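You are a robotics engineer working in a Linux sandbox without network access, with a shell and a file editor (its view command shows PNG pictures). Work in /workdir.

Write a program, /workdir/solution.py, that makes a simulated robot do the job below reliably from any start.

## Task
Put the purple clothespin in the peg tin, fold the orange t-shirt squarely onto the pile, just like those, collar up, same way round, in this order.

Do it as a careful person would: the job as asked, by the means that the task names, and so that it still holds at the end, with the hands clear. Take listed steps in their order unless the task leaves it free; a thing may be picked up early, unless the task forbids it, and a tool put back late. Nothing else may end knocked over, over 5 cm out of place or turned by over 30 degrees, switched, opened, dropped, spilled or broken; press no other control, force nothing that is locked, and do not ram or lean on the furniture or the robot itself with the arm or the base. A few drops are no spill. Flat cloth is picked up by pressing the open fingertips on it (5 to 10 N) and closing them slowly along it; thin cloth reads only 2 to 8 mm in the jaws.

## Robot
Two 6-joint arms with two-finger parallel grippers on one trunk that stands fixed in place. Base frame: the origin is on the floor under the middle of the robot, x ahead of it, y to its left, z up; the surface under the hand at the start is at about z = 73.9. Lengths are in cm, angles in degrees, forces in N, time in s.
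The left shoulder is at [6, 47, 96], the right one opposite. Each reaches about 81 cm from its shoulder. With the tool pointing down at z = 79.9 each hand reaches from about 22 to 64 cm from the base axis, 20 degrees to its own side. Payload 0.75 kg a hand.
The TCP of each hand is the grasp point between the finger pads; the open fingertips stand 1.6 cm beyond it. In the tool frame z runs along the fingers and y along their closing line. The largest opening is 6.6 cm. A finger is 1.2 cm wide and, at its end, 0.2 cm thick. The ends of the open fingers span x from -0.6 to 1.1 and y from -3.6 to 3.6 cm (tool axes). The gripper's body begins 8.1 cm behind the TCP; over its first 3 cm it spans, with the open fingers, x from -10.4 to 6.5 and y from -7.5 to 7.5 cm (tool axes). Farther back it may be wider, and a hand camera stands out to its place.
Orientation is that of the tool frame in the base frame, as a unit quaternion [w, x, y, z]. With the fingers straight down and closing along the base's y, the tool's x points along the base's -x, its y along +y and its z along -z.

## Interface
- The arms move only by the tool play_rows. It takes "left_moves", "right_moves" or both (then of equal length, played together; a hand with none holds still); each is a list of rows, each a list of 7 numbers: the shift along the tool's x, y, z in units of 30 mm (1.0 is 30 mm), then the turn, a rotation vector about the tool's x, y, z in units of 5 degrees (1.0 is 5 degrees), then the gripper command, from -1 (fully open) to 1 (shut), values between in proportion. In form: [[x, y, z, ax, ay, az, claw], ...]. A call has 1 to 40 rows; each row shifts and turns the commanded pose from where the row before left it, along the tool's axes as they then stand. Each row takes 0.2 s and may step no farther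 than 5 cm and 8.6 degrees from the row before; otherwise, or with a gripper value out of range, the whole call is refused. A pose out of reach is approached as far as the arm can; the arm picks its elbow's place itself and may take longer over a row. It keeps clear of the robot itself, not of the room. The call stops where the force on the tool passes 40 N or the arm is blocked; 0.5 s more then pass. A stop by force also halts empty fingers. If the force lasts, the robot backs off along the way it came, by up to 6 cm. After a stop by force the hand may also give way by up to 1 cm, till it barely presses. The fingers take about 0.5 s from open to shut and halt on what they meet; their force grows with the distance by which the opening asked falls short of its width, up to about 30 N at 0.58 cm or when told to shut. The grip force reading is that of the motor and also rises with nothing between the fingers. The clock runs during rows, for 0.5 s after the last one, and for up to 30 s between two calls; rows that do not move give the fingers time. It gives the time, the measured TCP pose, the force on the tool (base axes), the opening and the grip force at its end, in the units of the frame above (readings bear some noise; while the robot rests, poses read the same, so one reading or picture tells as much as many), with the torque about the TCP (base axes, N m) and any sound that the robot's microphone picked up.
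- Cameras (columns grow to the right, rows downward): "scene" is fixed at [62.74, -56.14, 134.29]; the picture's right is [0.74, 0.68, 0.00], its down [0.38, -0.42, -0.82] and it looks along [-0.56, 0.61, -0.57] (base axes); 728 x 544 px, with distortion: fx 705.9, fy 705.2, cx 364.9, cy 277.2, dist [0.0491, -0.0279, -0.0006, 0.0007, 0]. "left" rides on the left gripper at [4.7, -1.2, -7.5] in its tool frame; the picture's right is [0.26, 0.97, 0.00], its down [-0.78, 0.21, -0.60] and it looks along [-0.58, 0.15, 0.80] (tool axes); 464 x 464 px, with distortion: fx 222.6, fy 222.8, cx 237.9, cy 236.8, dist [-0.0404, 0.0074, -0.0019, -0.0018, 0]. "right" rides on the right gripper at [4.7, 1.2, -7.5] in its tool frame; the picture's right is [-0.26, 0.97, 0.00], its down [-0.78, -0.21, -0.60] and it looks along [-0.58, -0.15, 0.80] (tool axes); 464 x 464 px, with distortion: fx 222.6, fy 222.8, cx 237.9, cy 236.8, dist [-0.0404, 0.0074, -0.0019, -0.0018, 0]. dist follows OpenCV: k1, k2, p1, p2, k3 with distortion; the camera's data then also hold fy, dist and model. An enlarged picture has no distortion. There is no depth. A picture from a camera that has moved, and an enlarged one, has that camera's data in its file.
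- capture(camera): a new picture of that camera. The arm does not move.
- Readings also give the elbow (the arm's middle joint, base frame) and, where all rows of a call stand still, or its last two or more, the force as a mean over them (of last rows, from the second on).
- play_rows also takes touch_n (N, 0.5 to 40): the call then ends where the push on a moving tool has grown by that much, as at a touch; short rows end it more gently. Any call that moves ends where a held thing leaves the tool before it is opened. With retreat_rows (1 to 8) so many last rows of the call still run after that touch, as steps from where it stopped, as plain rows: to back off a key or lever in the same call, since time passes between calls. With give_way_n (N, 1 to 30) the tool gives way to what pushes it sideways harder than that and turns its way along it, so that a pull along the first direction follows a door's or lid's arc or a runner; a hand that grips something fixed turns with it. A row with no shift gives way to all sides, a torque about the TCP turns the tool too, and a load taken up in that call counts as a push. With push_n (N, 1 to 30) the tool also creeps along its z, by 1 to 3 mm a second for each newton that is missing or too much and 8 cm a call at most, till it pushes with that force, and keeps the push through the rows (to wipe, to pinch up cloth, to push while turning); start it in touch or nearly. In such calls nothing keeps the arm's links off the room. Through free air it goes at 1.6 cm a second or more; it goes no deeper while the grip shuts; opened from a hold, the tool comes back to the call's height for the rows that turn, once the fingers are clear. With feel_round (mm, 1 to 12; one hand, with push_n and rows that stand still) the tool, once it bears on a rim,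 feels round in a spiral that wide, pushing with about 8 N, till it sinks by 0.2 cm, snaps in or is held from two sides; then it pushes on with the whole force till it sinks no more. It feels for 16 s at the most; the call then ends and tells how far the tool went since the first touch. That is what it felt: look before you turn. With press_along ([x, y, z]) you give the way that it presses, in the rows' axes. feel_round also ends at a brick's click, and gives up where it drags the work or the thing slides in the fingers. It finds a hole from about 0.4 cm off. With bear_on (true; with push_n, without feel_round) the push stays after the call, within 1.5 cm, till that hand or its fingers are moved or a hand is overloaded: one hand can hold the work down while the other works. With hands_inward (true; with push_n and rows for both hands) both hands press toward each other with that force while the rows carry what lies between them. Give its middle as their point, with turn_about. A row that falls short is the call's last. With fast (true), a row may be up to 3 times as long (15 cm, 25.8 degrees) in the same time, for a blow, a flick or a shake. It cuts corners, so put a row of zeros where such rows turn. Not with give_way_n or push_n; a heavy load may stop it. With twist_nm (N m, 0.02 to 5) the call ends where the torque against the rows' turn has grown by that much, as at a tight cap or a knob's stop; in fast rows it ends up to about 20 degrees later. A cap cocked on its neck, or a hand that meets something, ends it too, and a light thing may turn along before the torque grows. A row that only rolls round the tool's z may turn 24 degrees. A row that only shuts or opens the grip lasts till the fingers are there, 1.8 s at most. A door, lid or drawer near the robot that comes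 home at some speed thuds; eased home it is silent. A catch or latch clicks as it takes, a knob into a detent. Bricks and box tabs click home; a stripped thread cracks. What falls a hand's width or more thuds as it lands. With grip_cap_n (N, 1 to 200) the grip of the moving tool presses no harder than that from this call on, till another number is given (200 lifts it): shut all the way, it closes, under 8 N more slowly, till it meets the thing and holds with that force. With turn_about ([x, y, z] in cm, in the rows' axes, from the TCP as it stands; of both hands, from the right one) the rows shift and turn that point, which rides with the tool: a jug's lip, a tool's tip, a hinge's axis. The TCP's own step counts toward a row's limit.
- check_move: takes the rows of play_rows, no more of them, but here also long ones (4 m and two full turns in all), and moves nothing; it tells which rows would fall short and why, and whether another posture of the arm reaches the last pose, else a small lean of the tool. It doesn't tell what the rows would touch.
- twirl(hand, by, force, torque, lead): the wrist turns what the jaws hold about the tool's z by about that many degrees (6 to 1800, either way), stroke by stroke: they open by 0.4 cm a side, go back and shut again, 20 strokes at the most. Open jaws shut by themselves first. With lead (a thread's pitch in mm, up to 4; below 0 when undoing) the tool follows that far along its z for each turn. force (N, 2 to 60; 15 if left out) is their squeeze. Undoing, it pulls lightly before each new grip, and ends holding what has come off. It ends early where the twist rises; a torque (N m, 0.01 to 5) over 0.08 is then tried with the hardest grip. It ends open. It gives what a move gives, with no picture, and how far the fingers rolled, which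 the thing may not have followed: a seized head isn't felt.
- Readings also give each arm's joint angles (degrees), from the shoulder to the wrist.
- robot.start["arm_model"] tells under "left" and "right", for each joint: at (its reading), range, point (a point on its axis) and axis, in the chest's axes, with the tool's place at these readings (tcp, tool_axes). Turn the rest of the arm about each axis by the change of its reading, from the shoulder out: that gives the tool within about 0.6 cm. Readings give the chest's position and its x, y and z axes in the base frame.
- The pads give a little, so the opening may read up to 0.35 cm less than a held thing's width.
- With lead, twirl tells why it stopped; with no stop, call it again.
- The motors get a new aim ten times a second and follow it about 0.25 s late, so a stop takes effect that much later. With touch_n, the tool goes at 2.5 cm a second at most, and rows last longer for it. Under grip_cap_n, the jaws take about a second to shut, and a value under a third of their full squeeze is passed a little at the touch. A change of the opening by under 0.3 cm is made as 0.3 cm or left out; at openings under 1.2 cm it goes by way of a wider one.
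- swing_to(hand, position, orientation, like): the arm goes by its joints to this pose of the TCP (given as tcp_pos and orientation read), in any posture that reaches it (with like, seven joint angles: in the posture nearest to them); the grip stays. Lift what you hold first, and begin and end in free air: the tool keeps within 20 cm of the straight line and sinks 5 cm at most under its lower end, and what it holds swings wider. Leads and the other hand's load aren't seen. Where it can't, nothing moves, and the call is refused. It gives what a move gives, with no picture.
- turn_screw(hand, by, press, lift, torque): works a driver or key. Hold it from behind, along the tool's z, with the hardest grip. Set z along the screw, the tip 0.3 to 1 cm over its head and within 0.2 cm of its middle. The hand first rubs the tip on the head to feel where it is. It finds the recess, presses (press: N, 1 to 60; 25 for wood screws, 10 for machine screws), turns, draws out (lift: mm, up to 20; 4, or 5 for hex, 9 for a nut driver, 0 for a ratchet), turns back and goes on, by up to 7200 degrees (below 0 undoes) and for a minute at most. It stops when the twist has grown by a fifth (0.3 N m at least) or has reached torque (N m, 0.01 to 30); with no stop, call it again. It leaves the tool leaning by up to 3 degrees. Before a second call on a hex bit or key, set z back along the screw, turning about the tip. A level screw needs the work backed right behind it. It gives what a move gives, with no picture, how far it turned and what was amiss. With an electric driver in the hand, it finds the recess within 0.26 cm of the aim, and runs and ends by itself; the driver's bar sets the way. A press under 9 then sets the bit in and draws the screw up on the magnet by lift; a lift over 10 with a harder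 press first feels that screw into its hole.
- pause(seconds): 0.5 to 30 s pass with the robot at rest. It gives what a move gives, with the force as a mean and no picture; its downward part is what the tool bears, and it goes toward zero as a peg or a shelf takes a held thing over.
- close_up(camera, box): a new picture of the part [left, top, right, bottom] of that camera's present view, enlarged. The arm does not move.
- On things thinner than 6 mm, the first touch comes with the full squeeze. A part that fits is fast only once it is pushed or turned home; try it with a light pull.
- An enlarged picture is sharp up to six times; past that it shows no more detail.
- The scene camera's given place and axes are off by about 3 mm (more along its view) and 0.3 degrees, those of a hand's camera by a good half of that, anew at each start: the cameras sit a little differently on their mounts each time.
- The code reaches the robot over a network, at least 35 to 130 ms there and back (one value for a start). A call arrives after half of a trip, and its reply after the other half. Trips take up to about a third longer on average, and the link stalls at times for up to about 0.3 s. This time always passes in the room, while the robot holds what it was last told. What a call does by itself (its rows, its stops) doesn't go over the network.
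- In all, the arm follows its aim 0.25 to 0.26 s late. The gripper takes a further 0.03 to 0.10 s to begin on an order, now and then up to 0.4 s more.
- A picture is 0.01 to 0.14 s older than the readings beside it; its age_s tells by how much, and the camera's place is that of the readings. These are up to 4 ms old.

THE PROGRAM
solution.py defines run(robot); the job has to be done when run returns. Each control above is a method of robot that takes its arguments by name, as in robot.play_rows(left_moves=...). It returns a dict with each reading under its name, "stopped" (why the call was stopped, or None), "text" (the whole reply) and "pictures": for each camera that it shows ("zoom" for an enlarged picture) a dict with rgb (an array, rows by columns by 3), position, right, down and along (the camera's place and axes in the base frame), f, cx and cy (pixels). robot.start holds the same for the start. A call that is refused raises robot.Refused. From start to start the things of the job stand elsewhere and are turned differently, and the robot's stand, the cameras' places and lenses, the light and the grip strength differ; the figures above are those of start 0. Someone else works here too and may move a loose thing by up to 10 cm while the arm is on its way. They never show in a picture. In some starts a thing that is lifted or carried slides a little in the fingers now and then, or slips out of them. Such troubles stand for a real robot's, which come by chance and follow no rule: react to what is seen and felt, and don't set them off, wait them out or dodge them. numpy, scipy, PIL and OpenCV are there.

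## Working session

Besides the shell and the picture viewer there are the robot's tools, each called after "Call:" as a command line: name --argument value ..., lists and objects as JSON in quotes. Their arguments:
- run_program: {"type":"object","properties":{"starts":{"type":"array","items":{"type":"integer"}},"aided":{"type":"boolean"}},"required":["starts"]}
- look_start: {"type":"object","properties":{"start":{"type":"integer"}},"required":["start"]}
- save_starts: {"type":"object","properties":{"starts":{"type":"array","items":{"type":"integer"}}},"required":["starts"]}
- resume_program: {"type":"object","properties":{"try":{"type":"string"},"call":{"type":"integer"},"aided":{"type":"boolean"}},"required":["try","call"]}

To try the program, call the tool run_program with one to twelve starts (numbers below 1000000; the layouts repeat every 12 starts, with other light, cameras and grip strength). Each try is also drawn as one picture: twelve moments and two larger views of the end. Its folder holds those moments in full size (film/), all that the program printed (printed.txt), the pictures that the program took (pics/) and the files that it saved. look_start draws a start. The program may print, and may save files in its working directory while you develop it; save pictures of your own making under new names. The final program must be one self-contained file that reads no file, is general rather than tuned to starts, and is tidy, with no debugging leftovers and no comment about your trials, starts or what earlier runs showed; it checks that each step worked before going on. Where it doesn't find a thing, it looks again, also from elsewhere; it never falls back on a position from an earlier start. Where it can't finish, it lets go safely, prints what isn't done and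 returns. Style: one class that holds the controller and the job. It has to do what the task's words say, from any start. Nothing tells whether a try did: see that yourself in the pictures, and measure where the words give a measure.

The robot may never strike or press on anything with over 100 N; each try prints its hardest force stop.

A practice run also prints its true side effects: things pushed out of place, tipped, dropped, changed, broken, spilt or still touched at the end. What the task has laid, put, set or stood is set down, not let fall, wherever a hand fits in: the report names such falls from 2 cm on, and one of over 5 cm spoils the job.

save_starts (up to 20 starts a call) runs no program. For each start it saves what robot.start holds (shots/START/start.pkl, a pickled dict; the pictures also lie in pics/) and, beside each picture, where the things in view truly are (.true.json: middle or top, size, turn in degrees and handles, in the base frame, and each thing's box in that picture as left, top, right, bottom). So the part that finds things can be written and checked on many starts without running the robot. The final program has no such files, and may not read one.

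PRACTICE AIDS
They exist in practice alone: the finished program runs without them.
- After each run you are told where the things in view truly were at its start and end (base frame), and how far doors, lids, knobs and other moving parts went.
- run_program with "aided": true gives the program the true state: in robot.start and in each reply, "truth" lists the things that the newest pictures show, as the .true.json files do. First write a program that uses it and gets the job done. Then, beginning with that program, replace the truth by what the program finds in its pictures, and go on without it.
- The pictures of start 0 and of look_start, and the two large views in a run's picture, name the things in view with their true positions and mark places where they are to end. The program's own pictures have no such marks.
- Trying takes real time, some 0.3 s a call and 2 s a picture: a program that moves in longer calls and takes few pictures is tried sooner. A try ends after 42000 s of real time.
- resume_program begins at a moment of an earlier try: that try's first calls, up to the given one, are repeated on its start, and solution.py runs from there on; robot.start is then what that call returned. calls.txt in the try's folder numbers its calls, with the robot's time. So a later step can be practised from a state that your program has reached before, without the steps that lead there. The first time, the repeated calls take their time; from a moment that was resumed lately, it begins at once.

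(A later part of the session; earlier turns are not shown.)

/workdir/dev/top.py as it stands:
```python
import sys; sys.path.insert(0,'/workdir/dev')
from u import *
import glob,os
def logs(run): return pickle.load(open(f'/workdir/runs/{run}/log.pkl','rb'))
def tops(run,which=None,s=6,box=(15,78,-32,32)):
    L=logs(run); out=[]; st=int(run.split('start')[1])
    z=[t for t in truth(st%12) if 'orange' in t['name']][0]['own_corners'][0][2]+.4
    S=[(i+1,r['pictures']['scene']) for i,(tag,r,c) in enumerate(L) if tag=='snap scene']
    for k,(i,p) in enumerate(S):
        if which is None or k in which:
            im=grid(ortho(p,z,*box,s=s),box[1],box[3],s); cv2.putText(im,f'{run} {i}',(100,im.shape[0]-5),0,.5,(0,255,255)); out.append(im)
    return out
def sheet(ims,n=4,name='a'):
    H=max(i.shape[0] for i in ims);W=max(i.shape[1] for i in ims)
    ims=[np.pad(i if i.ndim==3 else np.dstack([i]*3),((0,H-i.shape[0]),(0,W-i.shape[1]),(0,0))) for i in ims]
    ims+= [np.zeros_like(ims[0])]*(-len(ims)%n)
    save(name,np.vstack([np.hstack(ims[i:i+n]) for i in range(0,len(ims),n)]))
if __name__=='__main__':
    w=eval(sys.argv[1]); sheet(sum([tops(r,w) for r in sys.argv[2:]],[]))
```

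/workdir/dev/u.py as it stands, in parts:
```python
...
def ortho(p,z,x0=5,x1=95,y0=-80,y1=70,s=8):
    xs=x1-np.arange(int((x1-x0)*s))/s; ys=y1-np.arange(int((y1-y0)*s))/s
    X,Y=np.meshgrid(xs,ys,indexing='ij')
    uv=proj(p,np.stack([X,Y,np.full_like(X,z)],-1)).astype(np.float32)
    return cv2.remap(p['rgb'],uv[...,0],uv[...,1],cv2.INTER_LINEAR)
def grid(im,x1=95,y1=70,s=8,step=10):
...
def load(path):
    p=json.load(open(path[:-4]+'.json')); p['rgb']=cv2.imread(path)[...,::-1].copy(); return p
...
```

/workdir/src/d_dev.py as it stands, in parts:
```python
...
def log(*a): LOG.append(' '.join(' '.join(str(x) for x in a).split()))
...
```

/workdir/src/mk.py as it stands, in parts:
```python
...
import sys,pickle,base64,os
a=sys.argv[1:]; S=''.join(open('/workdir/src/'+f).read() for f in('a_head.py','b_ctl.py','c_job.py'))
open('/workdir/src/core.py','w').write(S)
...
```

View /workdir/runs/025_start1/film.png

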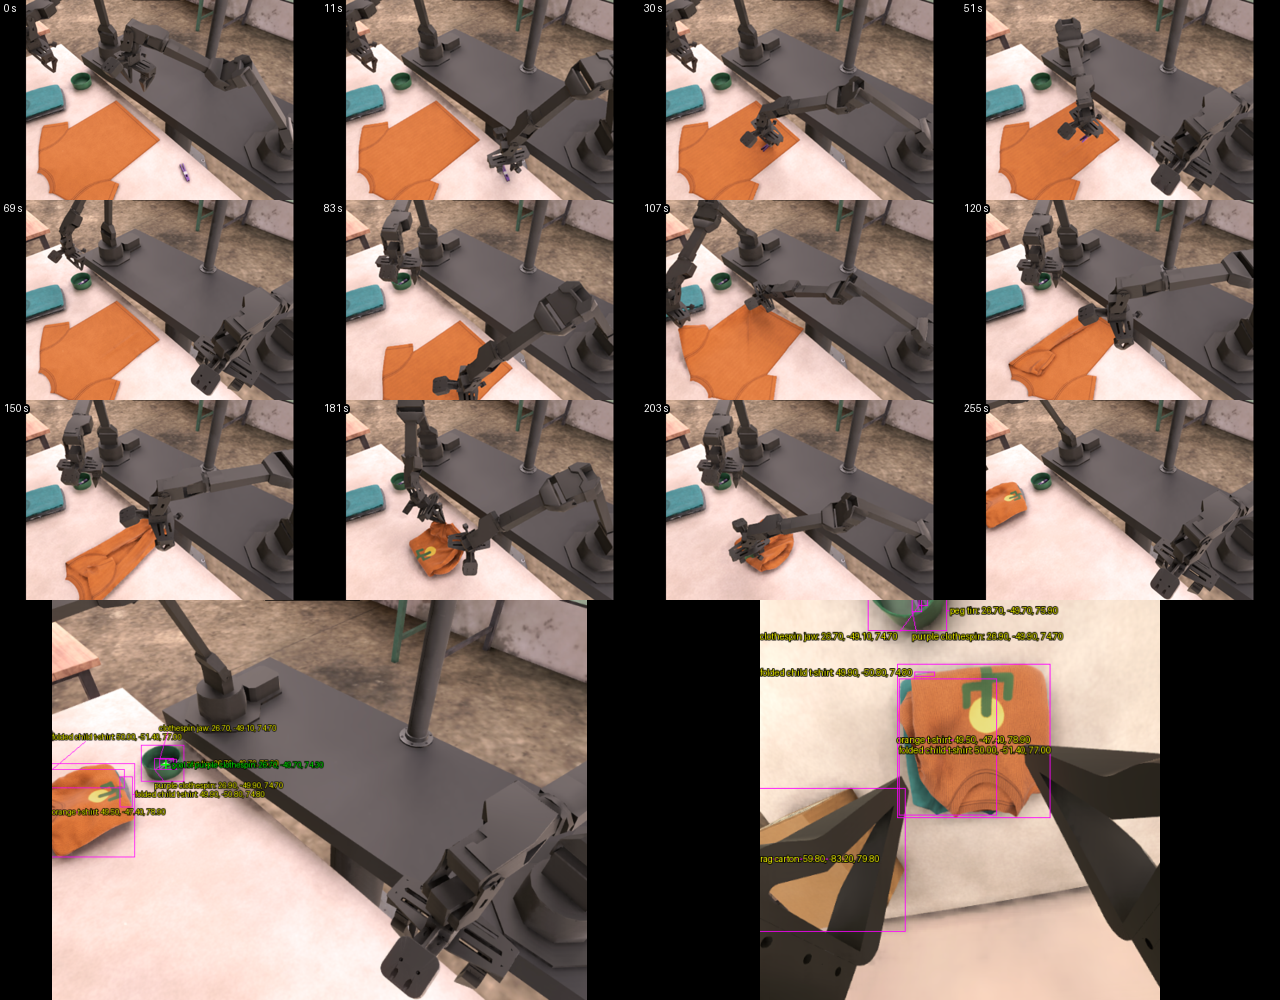

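```bash
cd /workdir; cat > dev/lg.sh <<'EOF'
#!/bin/bash
# lg.sh RUN FROMSTAGE TOSTAGE [T]
awk -v a=$2 -v b=$3 '/^STAGE/{s=$2} s>=a&&s<=b' /workdir/runs/$1/log.txt | grep -v " t=$" | { if [ -z "$4" ]; then grep -v "^TRUE"; else sed 's/ Q \[.*//'; fi; } | sed 's/\[ /[/g; s/\. / /g; s/\.\]/]/g; s/-0 /0 /g; s/<[a-z_]*//' | cut -c1-230
EOF
chmod +x dev/lg.sh; dev/lg.sh 025_start1 0 6
```

```text
STAGE 0 put_peg_away call 0 table 73.9 squint w=0
7 pick_peg t=4.8 | l [30.1 24.7 83.8] d=[-0.1 -0.1 -0.1] l=1 F=[1 -1 0] g=6.6/0
9 pick_peg t=6.1 | l [29.3 25.2 78.1] d=[0.4 -0.1 0.2] l=1 F=[1 0 0] g=6.6/0
11 pick_peg t=7.2 | l [29.2 25.3 76.5] d=[-0.1 -0.1 0.1] l=1 F=[-1 1 0] g=4.22/0
12 press t=8.8 | l [29.3 25.2 75.9] d=[0 -0.2 -0.5] l=1 F=[0 1 1] g=4.22/0
13 press t=10.0 | l [29.3 25.2 75.6] d=[0 -0.2 -0.3] l=1 F=[0 1 1] g=4.22/0
14 press t=11.2 | l [29.4 25.2 75.1] d=[0 -0.2 -0.4] l=1 F=[0 1 1] g=4.22/0
15 press t=12.4 | l [29.3 25.2 74.8] d=[0 -0.2 -0.4] l=1 F=[-1 1 1] g=4.22/0
16 press t=13.6 | l [29.3 25.2 74.4] d=[0 -0.2 -0.4] l=1 F=[-1 1 2] g=4.22/0
17 press t=14.8 | l [29.3 25.2 74 ] d=[0 -0.2 -0.3] l=1 F=[0 1 3] g=4.22/0
18 pick_peg t=18.6 | l [29 25.3 74 ] d=[-0.3 0 -0.5] l=1 F=[1 0 0] g=1.22/16
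19 rise t=19.8 | l [28.7 25.7 82 ] d=[-0.6 0.3 -0.9] l=1 F=[0 -1 -2] g=1.22/16
20 put_peg_away t=23.4 | l [35.9 0.3 80.8] d=[-0.1 0.3 -0.1] l=0 F=[-3 4 0] g=1.22/16
21 set_peg_down t=24.9 | l [36.2 -0.1 76.3] d=[0.2 -0.1 0.5] l=1 F=[1 0 0] g=1.22/16
22 press t=26.5 | l [36.2 -0.1 75 ] d=[0.2 -0.1 -0.9] l=1 F=[1 0 0] g=1.22/16
23 press t=27.7 | l [36.2 -0.1 74.4] d=[0.2 -0.1 -0.6] l=1 F=[0 -1 3] g=1.22/16
24 press t=28.9 | l [36.2 -0.1 74.3] d=[0.2 -0.1 -0.1] l=1 F=[0 1 4] g=1.22/16
25 set_peg_down t=30.1 | l [36.2 -0.1 74.2] d=[0.2 -0.1 -0.3] l=1 F=[-1 1 4] g=2.79/0
26 rise t=31.3 | l [35.7 0.6 81.7] d=[-0.3 0.6 -2.2] l=1 F=[1 0 -2] g=2.82/0
27 park t=34.1 | l [35.8 37.7 98.6] d=[-0.2 -0.3 -1.3] l=1 F=[1 -1 0] g=6.6/0
31 pick_peg t=37.6 | r [37.3 -0.5 83.8] d=[0.4 -0.3 -0.1] l=1 F=[-2 -4 0] g=6.6/0
33 pick_peg t=38.9 | r [36.3 -0.2 78 ] d=[0.8 -0.4 0.1] l=1 F=[0 0 0] g=6.6/0
35 pick_peg t=39.9 | r [36.4 -0.2 76.5] d=[0.6 -0.1 0.1] l=1 F=[0 0 1] g=4.22/0
36 settle t=40.7 | r [36.3 -0.3 76.2] d=[1 -0.4 -0.1] l=1 F=[1 1 0] g=4.22/0
37 settle t=41.5 | r [35.7 0 76.2] d=[0.8 -0.3 -0.2] l=1 F=[0 -1 0] g=4.22/0
38 press t=43.1 | r [35.8 0.2 75.3] d=[0.9 -0.2 -1.1] l=1 F=[0 0 1] g=4.22/0
39 press t=44.3 | r [35.8 0.1 74.5] d=[0.8 -0.2 -0.8] l=1 F=[0 0 1] g=4.22/0
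40 press t=45.5 | r [35.8 0.1 74.2] d=[0.9 -0.2 -0.2] l=1 F=[-2 -4 7] g=4.18/0
41 pick_peg t=49.7 | r [35.7 0.2 74.2] d=[0.8 -0.1 -0.6] l=1 F=[1 2 7] g=1.22/12
42 rise t=50.9 | r [35.3 -0.5 80.6] d=[0.4 -0.8 -2.6] l=2 F=[0 0 -1] g=1.22/13
43 lay_peg_in_tin t=54.3 | r [28.1 -48.5 83.2] d=[0.5 0.3 -0.5] l=0 F=[2 0 -1] g=1.22/13
FIT tin [26.8 -49.5] cov 0.78 out 0.00 guess [26.3 -49.6]
45 lay_peg_in_tin t=55.3 | r [27.5 -48.9 80.4] d=[0.7 0.5 -0.2] l=1 F=[0 2 0] g=1.22/13
46 settle t=56.1 | r [26.9 -49.5 80.1] d=[0.7 0.5 -0.5] l=0 F=[2 0 -1] g=1.22/13
47 set_peg_down t=57.3 | r [27.2 -49.5 76.4] d=[1 0.4 -0.2] l=1 F=[0 0 1] g=1.22/13
48 settle t=58.1 | r [26.7 -49.5 76.2] d=[0.8 0.4 -0.4] l=1 F=[0 0 1] g=1.22/13
49 press t=59.7 | r [26.7 -49.5 76 ] d=[0.8 0.4 -0.6] l=1 F=[0 0 2] g=1.22/13
50 press t=60.9 | r [26.7 -49.5 75.8] d=[0.8 0.4 -0.2] l=1 F=[1 -1 1] g=1.22/13
51 press t=62.1 | r [26.7 -49.5 75.6] d=[0.8 0.4 -0.2] l=1 F=[1 -1 1] g=1.22/13
52 press t=63.4 | r [26.7 -49.5 75.5] d=[0.8 0.4 -0.2] l=1 F=[0 1 1] g=1.22/13
53 press t=64.6 | r [26.7 -49.5 75.3] d=[0.8 0.4 -0.2] l=1 F=[1 1 1] g=1.22/13
54 press t=65.8 | r [26.8 -49.5 75.1] d=[0.9 0.4 -0.2] l=1 F=[0 0 2] g=1.22/13
55 set_peg_down t=67.0 | r [26.5 -49.5 75.1] d=[0.6 0.4 -0.2] l=1 F=[1 0 -2] g=2.82/0
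56 rise t=68.2 | r [25.8 -49.3 83.5] d=[-0.1 0.6 -0.7] l=1 F=[-1 0 -1] g=2.82/0
FIT tin [26.8 -49.5] cov 0.83 out 0.00 guess [27.1 -49.8]
STAGE 1 fold_first_side call 57 table 74.13 squint w=159
61 rise t=69.8 | r [25.8 -49.4 89.3] d=[-0.1 0.5 -0.8] l=1 F=[1 0 -1] g=2.82/0
62 look_down t=71.8 | r [47.3 -51.6 97.9] d=[0.1 0.2 -0.3] l=12 F=[-4 -1 -1] g=6.6/0
FIT pile [49.8 -49 -19.6 21.1 18.6] cov 0.95 out 0.00 guess [50.5 -50 -18.4]
64 survey t=74.7 | l [36.5 19.4 98.3] d=[-0.5 0.4 -0.8] l=1 F=[-2 2 -1] g=6.6/0 | r [37.1 -19.3 98.9] d=[0.1 -0.3 -0.2] l=1 F=[-2 -1 -2] g=6.6/0
FIT shirt [22.7 -9.4 -4.2] cov 0.99 out 0.00 guess [22.5 -9.9 0 ]
68 slide t=77.8 | l [46.5 1.9 75.1] d=[-0.3 0.1 -0.8] l=9 F=[-2 3 0] g=1.29/0
69 press t=79.4 | l [46.7 1.7 74.2] d=[-0.1 -0.1 -1.7] l=10 F=[-2 2 5] g=1.29/0
70 slide t=83.4 | l [47.8 20.7 74.2] d=[-0.3 -1.3 0 ] l=10 F=[2 -3 5] g=1.29/0
71 rise t=84.6 | l [47.3 21.8 81.5] d=[-0.8 -0.2 -1.6] l=8 F=[1 0 -1] g=1.29/0
72 survey t=86.4 | l [36.5 19.4 98 ] d=[-0.5 0.4 -1.2] l=1 F=[1 0 -2] g=6.6/0 | r [37.2 -19.3 98.9] d=[0.2 -0.3 -0.2] l=1 F=[-2 -2 0] g=6.6/0
FIT shirt [24.1 9.7 -6.8] cov 0.98 out 0.00 guess [24 10 -4.2]
76 pinch t=89.9 | l [24.3 -5 77.3] d=[0.1 0.1 0.1] l=11 F=[-2 5 0] g=5.98/0 | r [55 -18.3 77.4] d=[0 0.2 0 ] l=17 F=[-2 -1 1] g=5.98/0
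LM [-0.5 -0.3]
LM [1.1 0.1]
79 pinch t=91.4 | l [25 -5 75.8] d=[-0.3 0 0.1] l=11 F=[-1 5 0] g=3.3/0 | r [54.9 -18.5 76.2] d=[0.3 0.3 0.3] l=18 F=[0 0 1] g=3.3/0
80 settle t=92.2 | r [54.4 -18.8 75.7] d=[0.2 0.3 -0.3] l=18 F=[2 1 -1] g=3.3/0
81 press t=93.8 | l [25 -5.1 74.4] d=[-0.2 -0.1 -1.3] l=11 F=[-2 4 2] g=3.3/0 | r [54.4 -18.8 74.5] d=[0.2 0.3 -1.4] l=17 F=[-5 -2 3] g=3.3/0
82 press t=95.0 | l [25.1 -5.2 74.4] d=[0.1 -0.1 0 ] l=11 F=[-2 5 6] g=3.3/0 | r [54.4 -18.8 74.5] d=[-0.1 0.2 0 ] l=17 F=[-8 -4 6] g=3.33/1
LM [-0.3 -0.1]
LM [0 -0.2]
85 pinch t=101.1 | l [25.1 -5.3 74.4] d=[0.1 -0.3 0 ] l=11 F=[1 0 8] g=0.54/7 | r [55 -18.7 74.4] d=[0.5 0.3 -0.1] l=18 F=[-4 -2 8] g=0.2/33
86 pinch t=102.3 | l [24.8 -4.8 75.1] d=[-0.2 0.5 -1.7] l=12 F=[0 0 0] g=0.51/6 | r [54.7 -18.9 74.8] d=[-0.3 -0.2 -2.1] l=16 F=[0 0 -2] g=0.2/33
87 lay_side_over t=105.5 | l [26.4 -23.1 77.8] d=[0.4 0 -0.1] l=46 F=[-1 1 2] g=0.48/5 | r [58 -29.4 80.9] d=[0.2 0.3 -1.6] l=14 F=[3 3 -2] g=0.2/33
88 settle t=106.5 | l [26.1 -23 77.2] d=[0.5 0.1 -0.8] l=45 F=[2 -2 0] g=0.48/6 | r [57.7 -29.6 82.3] d=[0.1 0.4 -1.7] l=14 F=[3 1 -2] g=0.2/33
89 lay_side_over t=110.9 | l [25.6 -12 75.6] d=[-0.4 -0.1 -0.2] l=11 F=[-2 4 1] g=0.48/4 | r [58.5 -5.5 75.2] d=[0.7 -0.4 -0.5] l=25 F=[2 1 1] g=0.2/33
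90 settle t=111.8 | l [26 -12 75.8] d=[-0.3 -0.1 -0.3] l=11 F=[-2 6 2] g=0.48/4 | r [58.1 -5.5 74.8] d=[1 -0.8 -1.4] l=25 F=[5 3 2] g=0.2/32
91 settle t=112.7 | r [57.6 -5.3 74.8] d=[0.7 -1 -2.2] l=24 F=[1 0 1] g=0.2/33
92 let_go t=116.1 | l [25.8 -8.4 78.4] d=[-0.5 0.2 -1.7] l=11 F=[2 -3 -1] g=1.29/0 | r [57.6 -1.6 80 ] d=[0.7 -0.5 -0.9] l=27 F=[-3 -2 0] g=1.33/0
93 rise t=116.9 | l [25.8 -8.2 81.1] d=[-0.6 0.4 -2.1] l=10 F=[0 0 -1] g=1.29/0 | r [57.7 -0.6 85.3] d=[0.8 0.5 2.1] l=29 F=[-6 -6 3] g=1.33/0
94 survey t=119.6 | l [36.7 18.8 98.3] d=[-0.3 -0.2 -0.9] l=1 F=[3 -2 1] g=6.6/0 | r [37.3 -18.9 97.8] d=[0.3 0.1 -1.4] l=1 F=[2 3 0] g=6.6/0
FIT shirt [21 -10 5.2 -1 6.3 11.3] cov 0.95 out 0.00 guess [24 -9 0]
STAGE 2 fold_second_side call 97 table 74.13 squint [2.6 -2.9 -0.5] [-1.5 1.7 -1.3] w=434
98 pinch t=123.1 | l [52.2 17 77.2] d=[-0.5 -0.4 -0.2] l=18 F=[-1 1 1] g=5.98/0 | r [22.1 4.2 76 ] d=[0.6 -0.6 -1.1] l=23 F=[-2 -4 1] g=5.98/0
LM [-1.1 0.8]
LM [-0.1 -0.4]
101 pinch t=124.7 | l [51.2 17.7 75.6] d=[-0.4 -0.4 -0.3] l=18 F=[1 -1 0] g=3.3/0 | r [22.1 4.2 74.7] d=[0.7 -0.2 -0.9] l=23 F=[-1 -2 1] g=3.3/0
102 settle t=125.5 | l [51.4 18.1 75.6] d=[-0.5 -0.4 -0.3] l=18 F=[0 0 0] g=3.3/0 | r [22 4.3 74.7] d=[1.2 -0.2 -0.9] l=23 F=[0 1 1] g=3.3/0
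103 settle t=126.3 | r [21.7 4.3 74.4] d=[1.5 -0.3 -1.2] l=23 F=[5 4 5] g=3.3/0
104 press t=127.9 | l [51.5 18.2 74.3] d=[-0.4 -0.3 -1.6] l=18 F=[-9 5 9] g=3.33/1 | r [21.7 4.3 74.4] d=[1.5 -0.3 -1.2] l=23 F=[3 1 7] g=3.26/0
LM [-0.1 0 ]
LM [0.1 0 ]
107 pinch t=133.9 | l [52.3 17.8 74.2] d=[-0.1 -0.6 -0.5] l=19 F=[-3 2 7] g=0.17/33 | r [21.4 4.5 74.4] d=[1.4 -0.2 -0.6] l=23 F=[1 -2 7] g=0.44/10
108 pinch t=135.1 | l [51.8 18.2 74.6] d=[-0.5 0.3 -2 ] l=17 F=[1 -1 -3] g=0.17/33 | r [21.5 4.1 74.9] d=[0.1 -0.4 -1.9] l=23 F=[-2 -4 0] g=0.44/9
109 lay_side_over t=137.3 | l [52.8 21.6 80.6] d=[-0.5 -0.1 -1.7] l=14 F=[3 -2 -1] g=0.17/32 | r [22.7 14.6 76.8] d=[1.2 -0.5 -1.3] l=31 F=[1 2 2] g=0.41/9
110 settle t=138.4 | l [53 21.9 81.7] d=[-0.8 0 -2.2] l=13 F=[0 0 -1] g=0.17/33 | r [21.4 14.9 76.7] d=[0.9 -0.7 -2.4] l=31 F=[0 0 0] g=0.41/9
111 lay_side_over t=142.8 | l [53.5 -2.7 75.5] d=[0.2 0.2 -0.1] l=34 F=[0 0 0] g=0.14/33 | r [21.7 4.1 74.8] d=[0.2 0.2 -1.2] l=27 F=[2 4 6] g=0.41/9
112 settle t=143.6 | r [21.6 3.6 74.9] d=[0.2 -0.2 -2.1] l=27 F=[3 5 0] g=0.41/9
113 settle t=144.4 | r [21.5 3.4 75.2] d=[0.2 -0.6 -2.7] l=28 F=[0 0 0] g=0.41/8
114 let_go t=147.0 | l [53 -5.1 76.5] d=[-0.3 1 -3 ] l=36 F=[0 0 -2] g=1.26/0 | r [21.5 0.6 79.6] d=[0.2 -0.2 -2.3] l=27 F=[2 4 -1] g=1.33/0
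115 rise t=147.8 | l [53 -5.4 80 ] d=[-0.3 0.7 -3.2] l=36 F=[0 -1 -2] g=1.26/0 | r [21.3 0.3 80.5] d=[0.1 -0.5 -2.6] l=28 F=[0 0 -1] g=1.33/0
116 survey t=150.4 | l [36.6 19.1 97.7] d=[-0.4 0.1 -1.4] l=1 F=[2 -2 0] g=6.56/0 | r [37.3 -19 97.7] d=[0.3 0 -1.4] l=1 F=[2 2 1] g=6.6/0
FIT shirt [17.4 1.7 -4.1 -1 6.5 11.3 1 6.8 10.9] cov 0.87 out 0.00 guess [19.5 1 0 ]
STAGE 3 fold_in_half call 119 table 74.13 squint [2.6 -2.9 -0.5] [-1.5 1.7 -1.3] w=701
120 pinch t=156.4 | l [60.4 5.5 76.4] d=[0.1 0 -1 ] l=35 F=[-5 2 1] g=5.95/0 | r [59.8 -8.7 76.1] d=[0.4 -0.5 -1.3] l=32 F=[-3 -1 1] g=5.98/0
LM [1 0.1]
LM [0.4 -0.7]
123 pinch t=158.0 | l [60.9 5.1 74.7] d=[-0.5 -0.5 -1.2] l=36 F=[-2 1 1] g=3.54/0 | r [59.9 -8.6 74.9] d=[0.1 0.3 -1 ] l=33 F=[-4 -2 3] g=3.6/0
124 settle t=158.8 | l [61.3 5.4 74.9] d=[-0.4 -0.5 -1 ] l=37 F=[-1 1 -1] g=3.54/0
125 press t=160.4 | l [61.5 5.4 74.4] d=[-0.3 -0.5 -1.5] l=37 F=[-9 5 8] g=3.54/0 | r [60.1 -8.5 74.8] d=[0.3 0.4 -1 ] l=33 F=[-3 -1 5] g=3.6/0
LM [0.2 0 ]
LM [0.7 0.1]
128 pinch t=166.5 | l [62.1 5.5 74.3] d=[0.4 -0.3 -0.1] l=38 F=[-5 3 6] g=0.17/33 | r [60.4 -8.6 74.7] d=[0.8 0.3 -0.2] l=33 F=[-3 -2 8] g=0.1/1
129 pinch t=167.7 | l [61.9 5.5 74.3] d=[-0.1 0 -2.4] l=38 F=[2 -2 1] g=0.17/33 | r [60.4 -8.6 75.5] d=[0 0 -1.5] l=32 F=[-4 -2 1] g=0.07/0
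130 pinch t=169.1 | r [60.5 -8.6 77 ] d=[0.7 -0.4 -0.9] l=33 F=[1 0 0] g=5.98/0
LM [-0.1 0.6]
132 pinch t=170.0 | r [60.1 -8.3 75 ] d=[0.3 -0.7 -1.4] l=32 F=[-4 -2 2] g=4.08/0
133 settle t=170.8 | r [59.9 -7.6 74.9] d=[0.4 -0.6 -1.4] l=32 F=[-5 -3 1] g=4.08/0
134 press t=172.4 | r [60 -7.5 74.8] d=[0.5 -0.5 -1.6] l=32 F=[-7 -6 8] g=4.05/0
LM [0.5 0 ]
136 pinch t=174.6 | r [60.3 -7.2 74.7] d=[0.9 -0.2 0 ] l=33 F=[-5 -3 7] g=0.27/32
137 pinch t=175.8 | r [60.3 -7.1 75.9] d=[0 0.1 -1.3] l=32 F=[-5 -2 1] g=0.27/33
138 carry t=181.4 | l [33.4 6.8 81.2] d=[0.1 -0.2 -1 ] l=34 F=[2 -2 0] g=0.1/33 | r [33.2 -6.2 81.9] d=[0.8 -0.4 -0.6] l=33 F=[1 0 1] g=0.24/33
LM [3.2 -2.4]
LM [4.5 -3 ]
141 carry t=183.4 | l [27.3 4.7 75.7] d=[0.4 -0.4 -0.7] l=38 F=[1 0 2] g=0.1/33 | r [27 -8 76.1] d=[1 -0.3 -0.6] l=37 F=[1 0 2] g=0.24/34
142 settle t=184.2 | l [26.8 5.3 75.3] d=[0.2 -0.1 -1.7] l=38 F=[1 -2 -2] g=0.1/33 | r [25.8 -8 75.7] d=[0.7 -0.7 -1.5] l=36 F=[2 2 -2] g=0.24/33
143 settle t=185.0 | l [26.7 5.3 76.1] d=[0 0 -1.8] l=37 F=[0 -1 -1] g=0.1/33 | r [25.7 -8 76.3] d=[0.4 -1 -1.8] l=36 F=[0 1 -3] g=0.24/33
144 let_go t=187.4 | l [24.7 6.6 80.4] d=[0.3 -0.1 -1.5] l=38 F=[2 -1 -2] g=1.6/0 | r [24 -8.6 80.5] d=[1.2 -0.5 -1.6] l=36 F=[1 1 -1] g=1.56/0
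145 rise t=188.3 | l [24.6 6.8 81.4] d=[0.2 0 -1.7] l=37 F=[0 -1 -2] g=1.6/0 | r [23.9 -8.7 81.4] d=[1.1 -0.6 -1.8] l=36 F=[1 1 -2] g=1.56/0
146 survey t=191.5 | l [36.5 18.9 96.9] d=[-0.5 -0.1 -2.3] l=1 F=[0 0 -1] g=6.6/0 | r [37.3 -18.8 97.5] d=[0.3 0.2 -1.6] l=1 F=[-2 -1 -1] g=6.6/0
FIT shirt [35.1 -1.7 169.8 19.3 20.5] cov 0.96 out 0.00 guess [36.5 -2 175.9]
STAGE 4 turn_packet call 149 table 74.13 squint [2.6 -2.9 -0.5] [-1.5 1.7 -1.3] w=1020
150 pinch t=194.8 | l [44.1 -3.5 75.8] d=[0.4 -0.2 -1 ] l=14 F=[-3 4 1] g=5.98/0
LM [1.5 0.8]
152 pinch t=196.2 | l [44.6 -3.8 74.9] d=[-0.6 -1.3 -0.5] l=15 F=[-4 3 6] g=4.62/0
153 settle t=197.0 | l [44.9 -3.2 74.9] d=[-0.8 -1.8 -0.5] l=16 F=[1 -5 6] g=4.59/0
154 settle t=197.8 | l [45.2 -2.5 74.9] d=[-0.8 -1.8 -0.5] l=16 F=[2 -6 7] g=4.59/0
155 press t=199.5 | l [45.2 -2.5 74.9] d=[-0.7 -1.8 -0.5] l=16 F=[-1 -2 7] g=4.59/0
LM [0.8 1.5]
157 pinch t=200.5 | l [45.5 -1.5 75 ] d=[-0.5 -0.5 -1.4] l=14 F=[-2 2 1] g=4.59/0
158 settle t=201.3 | l [45.9 -1.1 75.1] d=[-0.6 -0.6 -1.3] l=14 F=[0 -2 0] g=4.62/0
159 press t=202.9 | l [46.1 -1.4 74.9] d=[-0.3 -0.9 -1.5] l=15 F=[-3 2 5] g=4.62/0
LM [0.6 1.5]
161 pinch t=203.8 | l [46.1 -0.4 74.9] d=[-0.5 -0.9 -1.5] l=15 F=[3 -6 1] g=4.59/0
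162 settle t=204.7 | l [46.4 0.4 74.9] d=[-0.7 -1 -1.5] l=14 F=[2 -5 2] g=4.59/0
163 press t=206.3 | l [46.6 0.3 74.9] d=[-0.4 -1.1 -1.5] l=15 F=[1 -1 3] g=4.62/0
LM [0.6 0.1]
165 pinch t=208.6 | l [47.1 0.4 74.6] d=[0.1 -1 -0.2] l=16 F=[-3 2 7] g=0.34/34
166 pinch t=209.8 | l [47.2 0.3 75.7] d=[0.1 -0.1 -1.4] l=15 F=[-3 3 0] g=0.34/33
167 tow_round t=218.4 | l [37.4 21.5 75.3] d=[2.6 10.2 -1.8] l=1 F=[1 0 -1] g=0.31/33
168 tow_round t=220.8 | l [35.4 11.3 76 ] d=[0.5 0 -1.1] l=1 F=[-1 3 1] g=0.31/33
169 let_go t=223.2 | l [32.9 10.9 79.2] d=[0.3 0.2 -2 ] l=1 F=[1 -2 -1] g=2.01/0
170 rise t=224.1 | l [32.9 10.9 81.8] d=[0.2 0.2 -2.4] l=1 F=[0 1 -1] g=2.01/0
171 park t=227.3 | l [35.9 37.9 97.8] d=[-0.1 -0.1 -2.4] l=1 F=[0 0 -2] g=6.6/0
172 look_down t=230.0 | r [42.9 13 92.4] d=[0.8 -0.2 -1.8] l=34 F=[-2 -4 -1] g=6.6/0
FIT shirt [43.5 13.6 21.6 19.2 21.1] cov 0.52 out 0.00 guess [44.1 13.6 15 ]
STAGE 5 stack_packet call 173 table 74.13 squint [2.6 -2.9 -0.5] [-1.5 1.7 -1.3] w=1290
174 scoop t=232.4 | r [47.9 3.7 76.7] d=[0.9 -0.2 -1.1] l=43 F=[0 0 1] g=5.98/0
175 settle t=233.2 | r [47.9 3.6 76.6] d=[1.7 -0.6 -1.1] l=44 F=[6 4 4] g=5.95/0
176 settle t=234.0 | r [47.7 3.5 76.6] d=[2.3 -1 -1.1] l=43 F=[7 4 3] g=5.98/0
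177 press t=235.6 | r [47.7 3.5 76.6] d=[2.3 -1 -1.1] l=43 F=[5 1 5] g=5.98/0
178 scoop t=237.7 | r [45.8 7.9 76.6] d=[2.4 -1.6 0 ] l=43 F=[-3 -8 5] g=6.02/0
179 scoop t=239.3 | r [45.1 8.1 75.6] d=[0.4 0.3 0.5] l=44 F=[-2 -1 6] g=0.85/27
180 tow_onto_pile t=247.9 | r [50.6 -49.3 84.5] d=[2.7 4.5 4.8] l=3 F=[3 -1 -1] g=0.82/26
181 tow_onto_pile t=249.3 | r [49.1 -53.3 80.1] d=[1.2 0.5 0.3] l=3 F=[0 0 1] g=0.82/26
182 settle t=250.1 | r [48.1 -53.5 79.3] d=[1.2 0.7 -0.1] l=4 F=[4 1 2] g=0.82/26
183 tow_onto_pile t=252.5 | r [46.4 -55.7 85.5] d=[0.3 0.4 -0.9] l=4 F=[0 0 -2] g=4.96/0
STAGE 6 check_pile call 183 table 74.13 squint [2.6 -2.9 -0.5] [-1.5 1.7 -1.3] w=1448
184 rise t=253.3 | r [46.6 -55.8 89.1] d=[0.4 0.3 -1 ] l=4 F=[1 0 -2] g=4.96/0
185 look_down t=254.7 | r [48.5 -48.7 98.3] d=[0.5 -0.4 0.1] l=12 F=[-3 -1 -1] g=6.56/0
FIT shirt [49.6 -47.7 -14.3 18.8 18.9] cov 0.80 out 0.00 guess [49.8 -49 -19.6]
```

```bash
cd /workdir; cat > dev/fv.py <<'EOF'
"""fv.py RUN[:i,j..] ... : ortho mosaics of the fits"""
import sys; sys.path[:0]=['/workdir/dev','/workdir/src']
from u import *
from top import sheet
import core
def raw(run): return pickle.load(open(f'/workdir/runs/{run}/raw.pkl','rb'))
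def dec(v): return {**v,'rgb':cv2.imdecode(v['rgb'],1)}
def tile(f,label='',half=None,px=400,cam=None):
    out=getattr(core,f['outline'])(f['res'][0]); c=(out.max(0)+out.min(0))/2
    half=half or max((out.max(0)-out.min(0))[:2])/2+6; s=px/2/half; z=np.mean(f['args'][1])
    box=(c[0]-half,c[0]+half,c[1]-half,c[1]+half)
    V=[dec(v) for v in f['views']]
    ims=[ortho(v,z,*box,s=s) for v in V]
    if len(ims)==3:
        if cam is not None: im=ims[cam]
        else:
            sc=[((i[...,0].astype(int)-i[...,2])>50).sum() for i in ims]; im=ims[int(np.argmax(sc))]
    else: im=ims[0]
    im=grid(im,box[1],box[3],s)
    P=np.c_[(box[3]-out[:,1])*s,(box[1]-out[:,0])*s].round().astype(np.int32)
    cv2.polylines(im,[P],True,(0,0,255),1); cv2.putText(im,label,(30,im.shape[0]-5),0,.45,(0,0,255))
    return im
if __name__=='__main__':
    T=[]
    for a in sys.argv[1:]:
        run,_,w=a.partition(':'); F=[f for k,f in raw(run) if k=='fit' and f['thing']!='tin']
        for i in (map(int,w.split(',')) if w else range(len(F))): T.append(tile(F[i],f'{run} {i}'))
    sheet(T,4)
EOF
grep -h "^FIT [sp]" runs/025_start{2,3}/log.txt; python3 dev/fv.py 025_start1:3,4,5,7 025_start3:3,4,5,-1 025_start2:2,3,4,5
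```

```text
FIT pile [ 55.7 -50.4 -32.7 21.2 18.4] cov 0.90 out 0.00 guess [ 54.4 -50.3 -33.7]
FIT shirt [23.2 -9.2 -9.2] cov 0.82 out 0.01 guess [ 21.8 -15. 0. ]
FIT shirt [19.8 -5.8 8.6] cov 0.56 out 0.04 guess [24. 10. -9.2]
FIT shirt [ 20.3 -15.6 11. -1. 3.4 10. ] cov 0.78 out 0.05 guess [24. -9. 0.]
FIT shirt [ 20.2 -17.8 26.3 -1. 1.4 14.1 1. 3.9 14.6] cov 0.59 out 0.23 guess [19.5 1. 0. ]
FIT shirt [ 19.3 -13.2 8.4 -1. -0.3 10.8] cov 0.65 out 0.06 guess [19.9 -7.3 5.5]
FIT shirt [ 19.2 -13.4 18.4 -1. -2.6 14.7 1. 7.3 13.6] cov 0.55 out 0.19 guess [19.5 1. 0. ]
FIT shirt [ 19.3 -13.9 9.5 -1. -4.4 12.2] cov 0.72 out 0.06 guess [19.4 -6.1 4.2]
FIT shirt [ 19.1 -16.5 23.4 -1. -3.6 16.4 1. 8. 13.7] cov 0.60 out 0.23 guess [19.5 1. 0. ]
FIT shirt [ 20.2 -14.8 11.6 -1. -8.8 12.3] cov 0.86 out 0.07 guess [19.4 -6.4 4.8]
FIT pile [ 55. -39.2 17.9 21.2 18.7] cov 0.90 out 0.00 guess [ 54.6 -37.2 17.7]
FIT pile [ 53.8 -36.6 16.3 21.1 18.5] cov 0.96 out 0.00 guess [ 54.7 -37.3 16.5]
FIT shirt [24.4 7.2 1.2] cov 1.00 out 0.00 guess [24.5 6.4 0. ]
FIT shirt [24.9 9.1 1.6] cov 0.99 out 0.00 guess [24.4 10. 1.2]
FIT shirt [22.7 -9.5 3.3 -1. 8.5 11. ] cov 1.00 out 0.00 guess [24. -9. 0.]
FIT shirt [16.8 0.4 -0.9 -1. 8.4 10.8 1. 6.7 10.8] cov 0.87 out 0.00 guess [19.5 1. 0. ]
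FIT shirt [ 33.7 -1.5 173.5 19.6 19.8] cov 0.96 out 0.00 guess [ 32.4 -0.8 179.1]
FIT shirt [40.1 15.6 5.7 17.1 18.3] cov 0.63 out 0.00 guess [39.8 15.6 15. ]
FIT shirt [ 53.6 -35.3 10.7 19.1 18.8] cov 0.91 out 0.00 guess [ 53.8 -36.6 16.3]
```

View /workdir/pics/a.png

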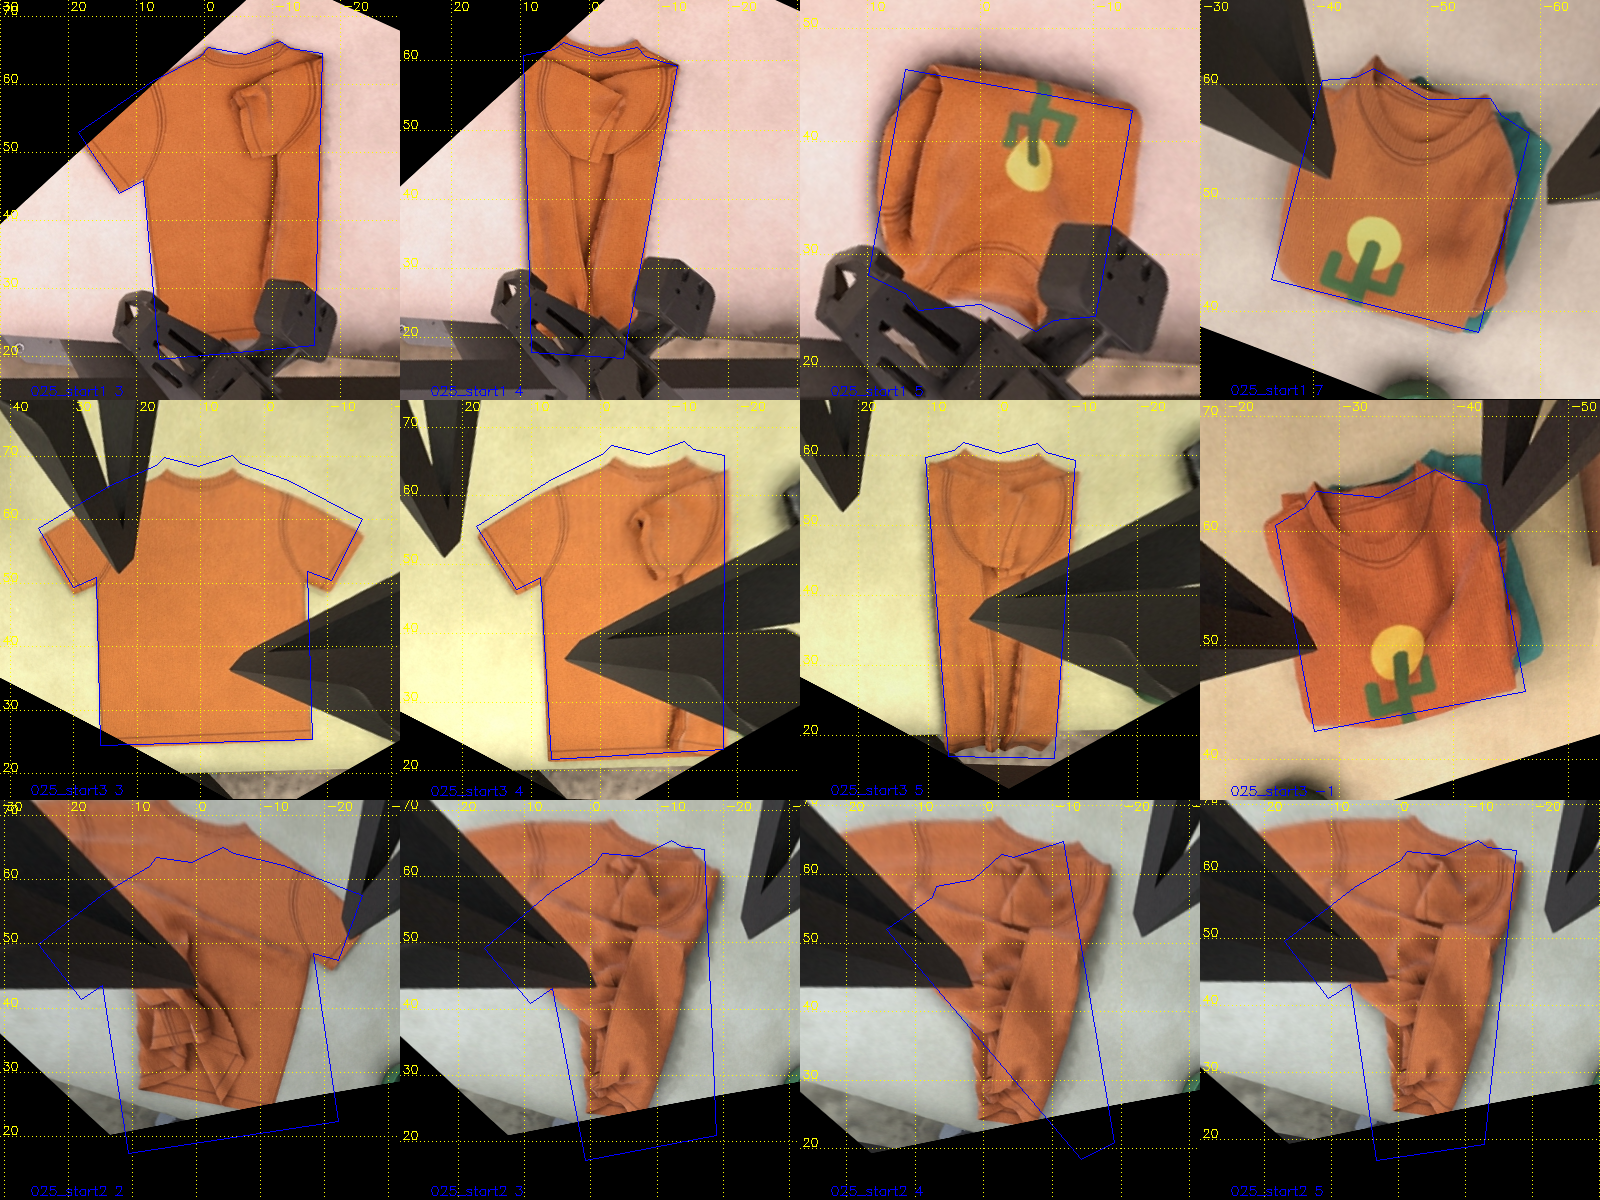

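```bash
cd /workdir; dev/lg.sh 025_start2 0 1 T | grep -v "TRUE [fpr]" | sed -n '18,75p' | cut -c1-190; ls runs/025_start2/film runs/025_start2/pics | head -30
```

```text
23 press t=24.0 | l [36.2 0 75.4] d=[0.4 -0.3 -0.3] l=1 F=[-1 1 5] g=1.24/14
TRUE orange t-shirt mid [47.2, -10.3, 75.2] own [[22.8 -25.1 75.1] [25.6 8.1 75.3] [60.6 13.9 75.3] [56.6 -36.4 75.2]] neck [67.4, -12.0, 75.1] top 75.8
24 set_peg_down t=25.2 | l [36.1 -0.1 75.3] d=[0.4 -0.3 -0.2] l=1 F=[0 -1 5] g=2.79/0
TRUE orange t-shirt mid [47.2, -10.1, 75.2] own [[22.7 -24.6 75.1] [25.6 8.4 75.1] [60.6 13.9 75.2] [56.3 -36.2 75.2]] neck [67.3, -11.9, 75.1] top 75.9
25 rise t=26.4 | l [35.6 0.7 82.7] d=[-0.1 0.5 -2.2] l=2 F=[1 0 -2] g=2.84/0
TRUE orange t-shirt mid [47.1, -10.0, 75.2] own [[22.8 -24.5 75.1] [25.5 8.6 75.1] [60.6 13.9 75.2] [56.2 -36.1 75.2]] neck [67.2, -11.8, 75.1] top 75.9
26 park t=29.3 | l [36.3 37.8 99.5] d=[0.3 -0.2 -1.4] l=1 F=[2 -1 0] g=6.6/0
30 pick_peg t=32.2 | r [34.9 -0.1 84.8] d=[-0.1 -0.2 -0.1] l=1 F=[-2 -4 0] g=6.6/0
32 pick_peg t=33.6 | r [35.9 -0.4 79.3] d=[0.3 0.3 0.4] l=1 F=[1 2 1] g=6.6/0
34 pick_peg t=34.6 | r [35.9 -0.7 77.5] d=[0 0 0.1] l=1 F=[-3 -3 0] g=4.2/0
35 press t=36.3 | r [36.1 -0.5 76.3] d=[0.2 0.1 -1.1] l=0 F=[-2 -2 0] g=4.2/0
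36 press t=37.5 | r [36.1 -0.5 75.6] d=[0.2 0.1 -0.7] l=1 F=[-2 -2 2] g=4.2/0
TRUE orange t-shirt mid [47.1, -10.0, 75.2] own [[22.8 -24.5 75.1] [25.5 8.6 75.1] [60.6 13.9 75.2] [56.2 -36.1 75.2]] neck [67.2, -11.8, 75.1] top 75.8
37 press t=38.7 | r [36.1 -0.4 75.5] d=[0.2 0.2 -0.1] l=0 F=[-3 -4 6] g=4.21/0
TRUE orange t-shirt mid [47.1, -10.0, 75.2] own [[22.7 -24.4 75.1] [25.6 8.7 75.1] [60.6 13.9 75.2] [56.2 -36.1 75.2]] neck [67.2, -11.8, 75.1] top 75.9
38 pick_peg t=42.4 | r [36.2 -0.4 75.5] d=[0.3 0.2 -0.5] l=0 F=[2 0 4] g=0.92/16
TRUE orange t-shirt mid [46.8, -9.3, 75.2] own [[22.1 -22.3 75.1] [26.9 8.4 75.2] [60.3 14 75.2] [54.8 -35.5 75.2]] neck [67.0, -11.7, 75.1] top 77.1
39 rise t=43.6 | r [36 -1.1 82 ] d=[0 -0.4 -2.3] l=2 F=[0 0 -2] g=0.92/17
TRUE orange t-shirt mid [46.2, -9.3, 75.9] own [[21.3 -21.1 75.3] [29.1 5.3 75.1] [57.5 13.9 75.2] [54.6 -34.9 75.3]] neck [66.2, -10.9, 75.1] top 82.9
40 lay_peg_in_tin t=46.6 | r [33.2 -42.7 84 ] d=[0.3 0.6 -0.9] l=0 F=[3 0 -1] g=0.91/17
TRUE orange t-shirt mid [45.0, -14.0, 75.6] own [[21.3 -21.1 75.2] [28.1 -11.9 76.8] [45.5 4.2 75.8] [54.7 -34.9 75.2]] neck [65.6, -10.5, 75.1] top 78.5
FIT tin [33.4 -42.1] cov 0.58 out 0.00 guess [32.5 -40.5]
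42 lay_peg_in_tin t=47.7 | r [33.9 -41.5 81.5] d=[0.5 0.6 -0.3] l=1 F=[1 0 1] g=0.91/16
43 settle t=48.5 | r [33.2 -41.8 81.1] d=[0.2 0.8 -0.8] l=0 F=[2 1 0] g=0.91/17
44 set_peg_down t=49.7 | r [33.5 -42 77.5] d=[0.5 0.7 -0.2] l=1 F=[2 0 1] g=0.91/18
45 press t=51.3 | r [33.5 -42 77 ] d=[0.5 0.6 -0.8] l=1 F=[0 0 1] g=0.91/17
46 press t=52.6 | r [33.6 -41.9 76.7] d=[0.6 0.7 -0.3] l=1 F=[0 1 1] g=0.91/16
47 press t=53.8 | r [33.6 -42 76.3] d=[0.6 0.7 -0.3] l=1 F=[0 -1 1] g=0.91/17
48 press t=55.0 | r [33.5 -42 76.1] d=[0.5 0.7 -0.2] l=1 F=[2 1 1] g=0.91/17
49 press t=56.3 | r [33.5 -42 75.8] d=[0.5 0.6 -0.3] l=1 F=[0 1 1] g=0.91/17
50 press t=57.5 | r [33.6 -42 75.5] d=[0.6 0.7 -0.3] l=1 F=[1 -1 1] g=0.91/16
51 set_peg_down t=58.8 | r [33.4 -42 75.5] d=[0.4 0.7 -0.2] l=1 F=[0 0 0] g=2.81/0
52 rise t=60.0 | r [32.5 -42.1 84.5] d=[-0.5 0.5 -0.9] l=1 F=[0 0 -2] g=2.81/0
FIT tin [33.4 -42.2] cov 0.86 out 0.00 guess [33.6 -42.5]
STAGE 1 fold_first_side call 53 table 75.37 squint w=161
57 rise t=61.8 | r [32.7 -42.2 90.6] d=[-0.3 0.4 -0.8] l=1 F=[0 0 -2] g=2.81/0
58 look_down t=63.6 | r [49.5 -46.8 98.7] d=[-0.3 0.6 -0.7] l=12 F=[-4 0 0] g=6.6/0
FIT pile [55.7 -50.4 -32.7 21.2 18.4] cov 0.90 out 0.00 guess [54.4 -50.3 -33.7]
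60 survey t=66.2 | l [37 19.2 99.3] d=[0 0.2 -1.1] l=1 F=[-2 2 1] g=6.6/0 | r [36.7 -19.1 99.7] d=[-0.3 -0.1 -0.7] l=0 F=[-3 -2 -2] g=6.6/0
FIT shirt [23.2 -9.2 -9.2] cov 0.82 out 0.01 guess [21.8 -15 0 ]
64 slide t=69.9 | l [47.2 -0.2 76.8] d=[0.4 -0.3 -0.4] l=13 F=[0 0 0] g=1.26/0
65 press t=71.5 | l [47.1 -0.2 75.4] d=[0.4 -0.3 -1.8] l=13 F=[-1 1 3] g=1.26/0
66 press t=72.8 | l [47.2 -0.3 75.4] d=[0.5 -0.3 0 ] l=13 F=[0 0 3] g=1.26/0
TRUE orange t-shirt mid [45.0, -14.0, 75.6] own [[21.3 -21.1 75.2] [28.1 -11.9 76.8] [45.5 4.1 75.8] [54.7 -34.9 75.2]] neck [65.6, -10.5, 75.1] top 78.5
67 slide t=76.8 | l [48.2 18.3 75.4] d=[0.2 -1.4 0 ] l=13 F=[2 -2 5] g=1.24/0
TRUE orange t-shirt mid [45.2, -4.4, 75.6] own [[24 -21.1 75.3] [30.4 -6.6 76.7] [47.6 22.6 75.9] [59.7 -25.9 75.2]] neck [62.4, 0.6, 75.1] top 79.5
68 rise t=78.0 | l [47.7 19.4 83 ] d=[-0.4 -0.3 -1.4] l=11 F=[0 0 -1] g=1.26/0
TRUE orange t-shirt mid [45.1, -4.4, 75.6] own [[24 -21 75.2] [30.4 -6.6 76.7] [47.6 22.6 75.6] [59.8 -25.8 75.2]] neck [62.5, 0.7, 75.1] top 79.5
69 survey t=79.9 | l [37.1 19 99.2] d=[0.1 0 -1.2] l=1 F=[0 0 -1] g=6.6/0 | r [36.7 -19.1 99.7] d=[-0.3 -0.1 -0.7] l=0 F=[-2 -3 -1] g=6.6/0
FIT shirt [19.8 -5.8 8.6] cov 0.56 out 0.04 guess [24 10 -9.2]
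73 pinch t=84.2 | l [24.1 -20.6 77.2] d=[0.2 -0.2 -0.1] l=39 F=[-2 6 4] g=6.0/0 | r [57.1 -24.4 79 ] d=[0.1 0.4 0.3] l=18 F=[0 0 1] g=6.0/0
TRUE orange t-shirt mid [45.1, -4.4, 75.6] own [[24.2 -21.1 75.2] [30.4 -6.6 76.7] [47.6 22.6 75.6] [59.8 -25.8 75.2]] neck [62.5, 0.7, 75.1] top 79.5
LM [0.9 -0.9]
LM [2.4 1 ]
76 pinch t=85.9 | l [24.6 -20.5 76.4] d=[-1.6 -1.1 0.6] l=40 F=[-5 9 8] g=3.3/0 | r [57.5 -25.5 77 ] d=[-0.4 0.2 -0.2] l=18 F=[-4 -2 1] g=3.3/0
TRUE orange t-shirt mid [45.1, -4.4, 75.6] own [[24.7 -21 75.4] [30.4 -6.6 76.7] [47.6 22.6 75.6] [59.8 -25.8 75.2]] neck [62.5, 0.7, 75.1] top 79.5
77 settle t=87.0 | l [24.8 -20.3 76.4] d=[-2.9 -1.9 0.6] l=41 F=[-2 -8 5] g=3.18/0 | r [57.8 -25.4 76.9] d=[-0.5 0.5 -0.2] l=18 F=[-3 -1 1] g=3.3/0
TRUE orange t-shirt mid [45.1, -4.4, 75.6] own [[24.9 -20.9 75.4] [30.5 -6.6 76.7] [47.6 22.6 75.6] [59.8 -25.8 75.2]] neck [62.5, 0.7, 75.1] top 79.5
runs/025_start2/film:
00_0s.png
01_12s.png
02_35s.png
03_60s.png
04_73s.png
05_91s.png
06_121s.png
07_149s.png
08_186s.png
09_229s.png
10_298s.png
11_349s.png

runs/025_start2/pics:
000_left.json
000_left.png
000_right.json
000_right.png
000_scene.json
000_scene.png
001_scene.json
001_scene.png
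002_left.json
002_left.png
003_right.json
003_right.png
004_scene.json
004_scene.png
005_left.json
```

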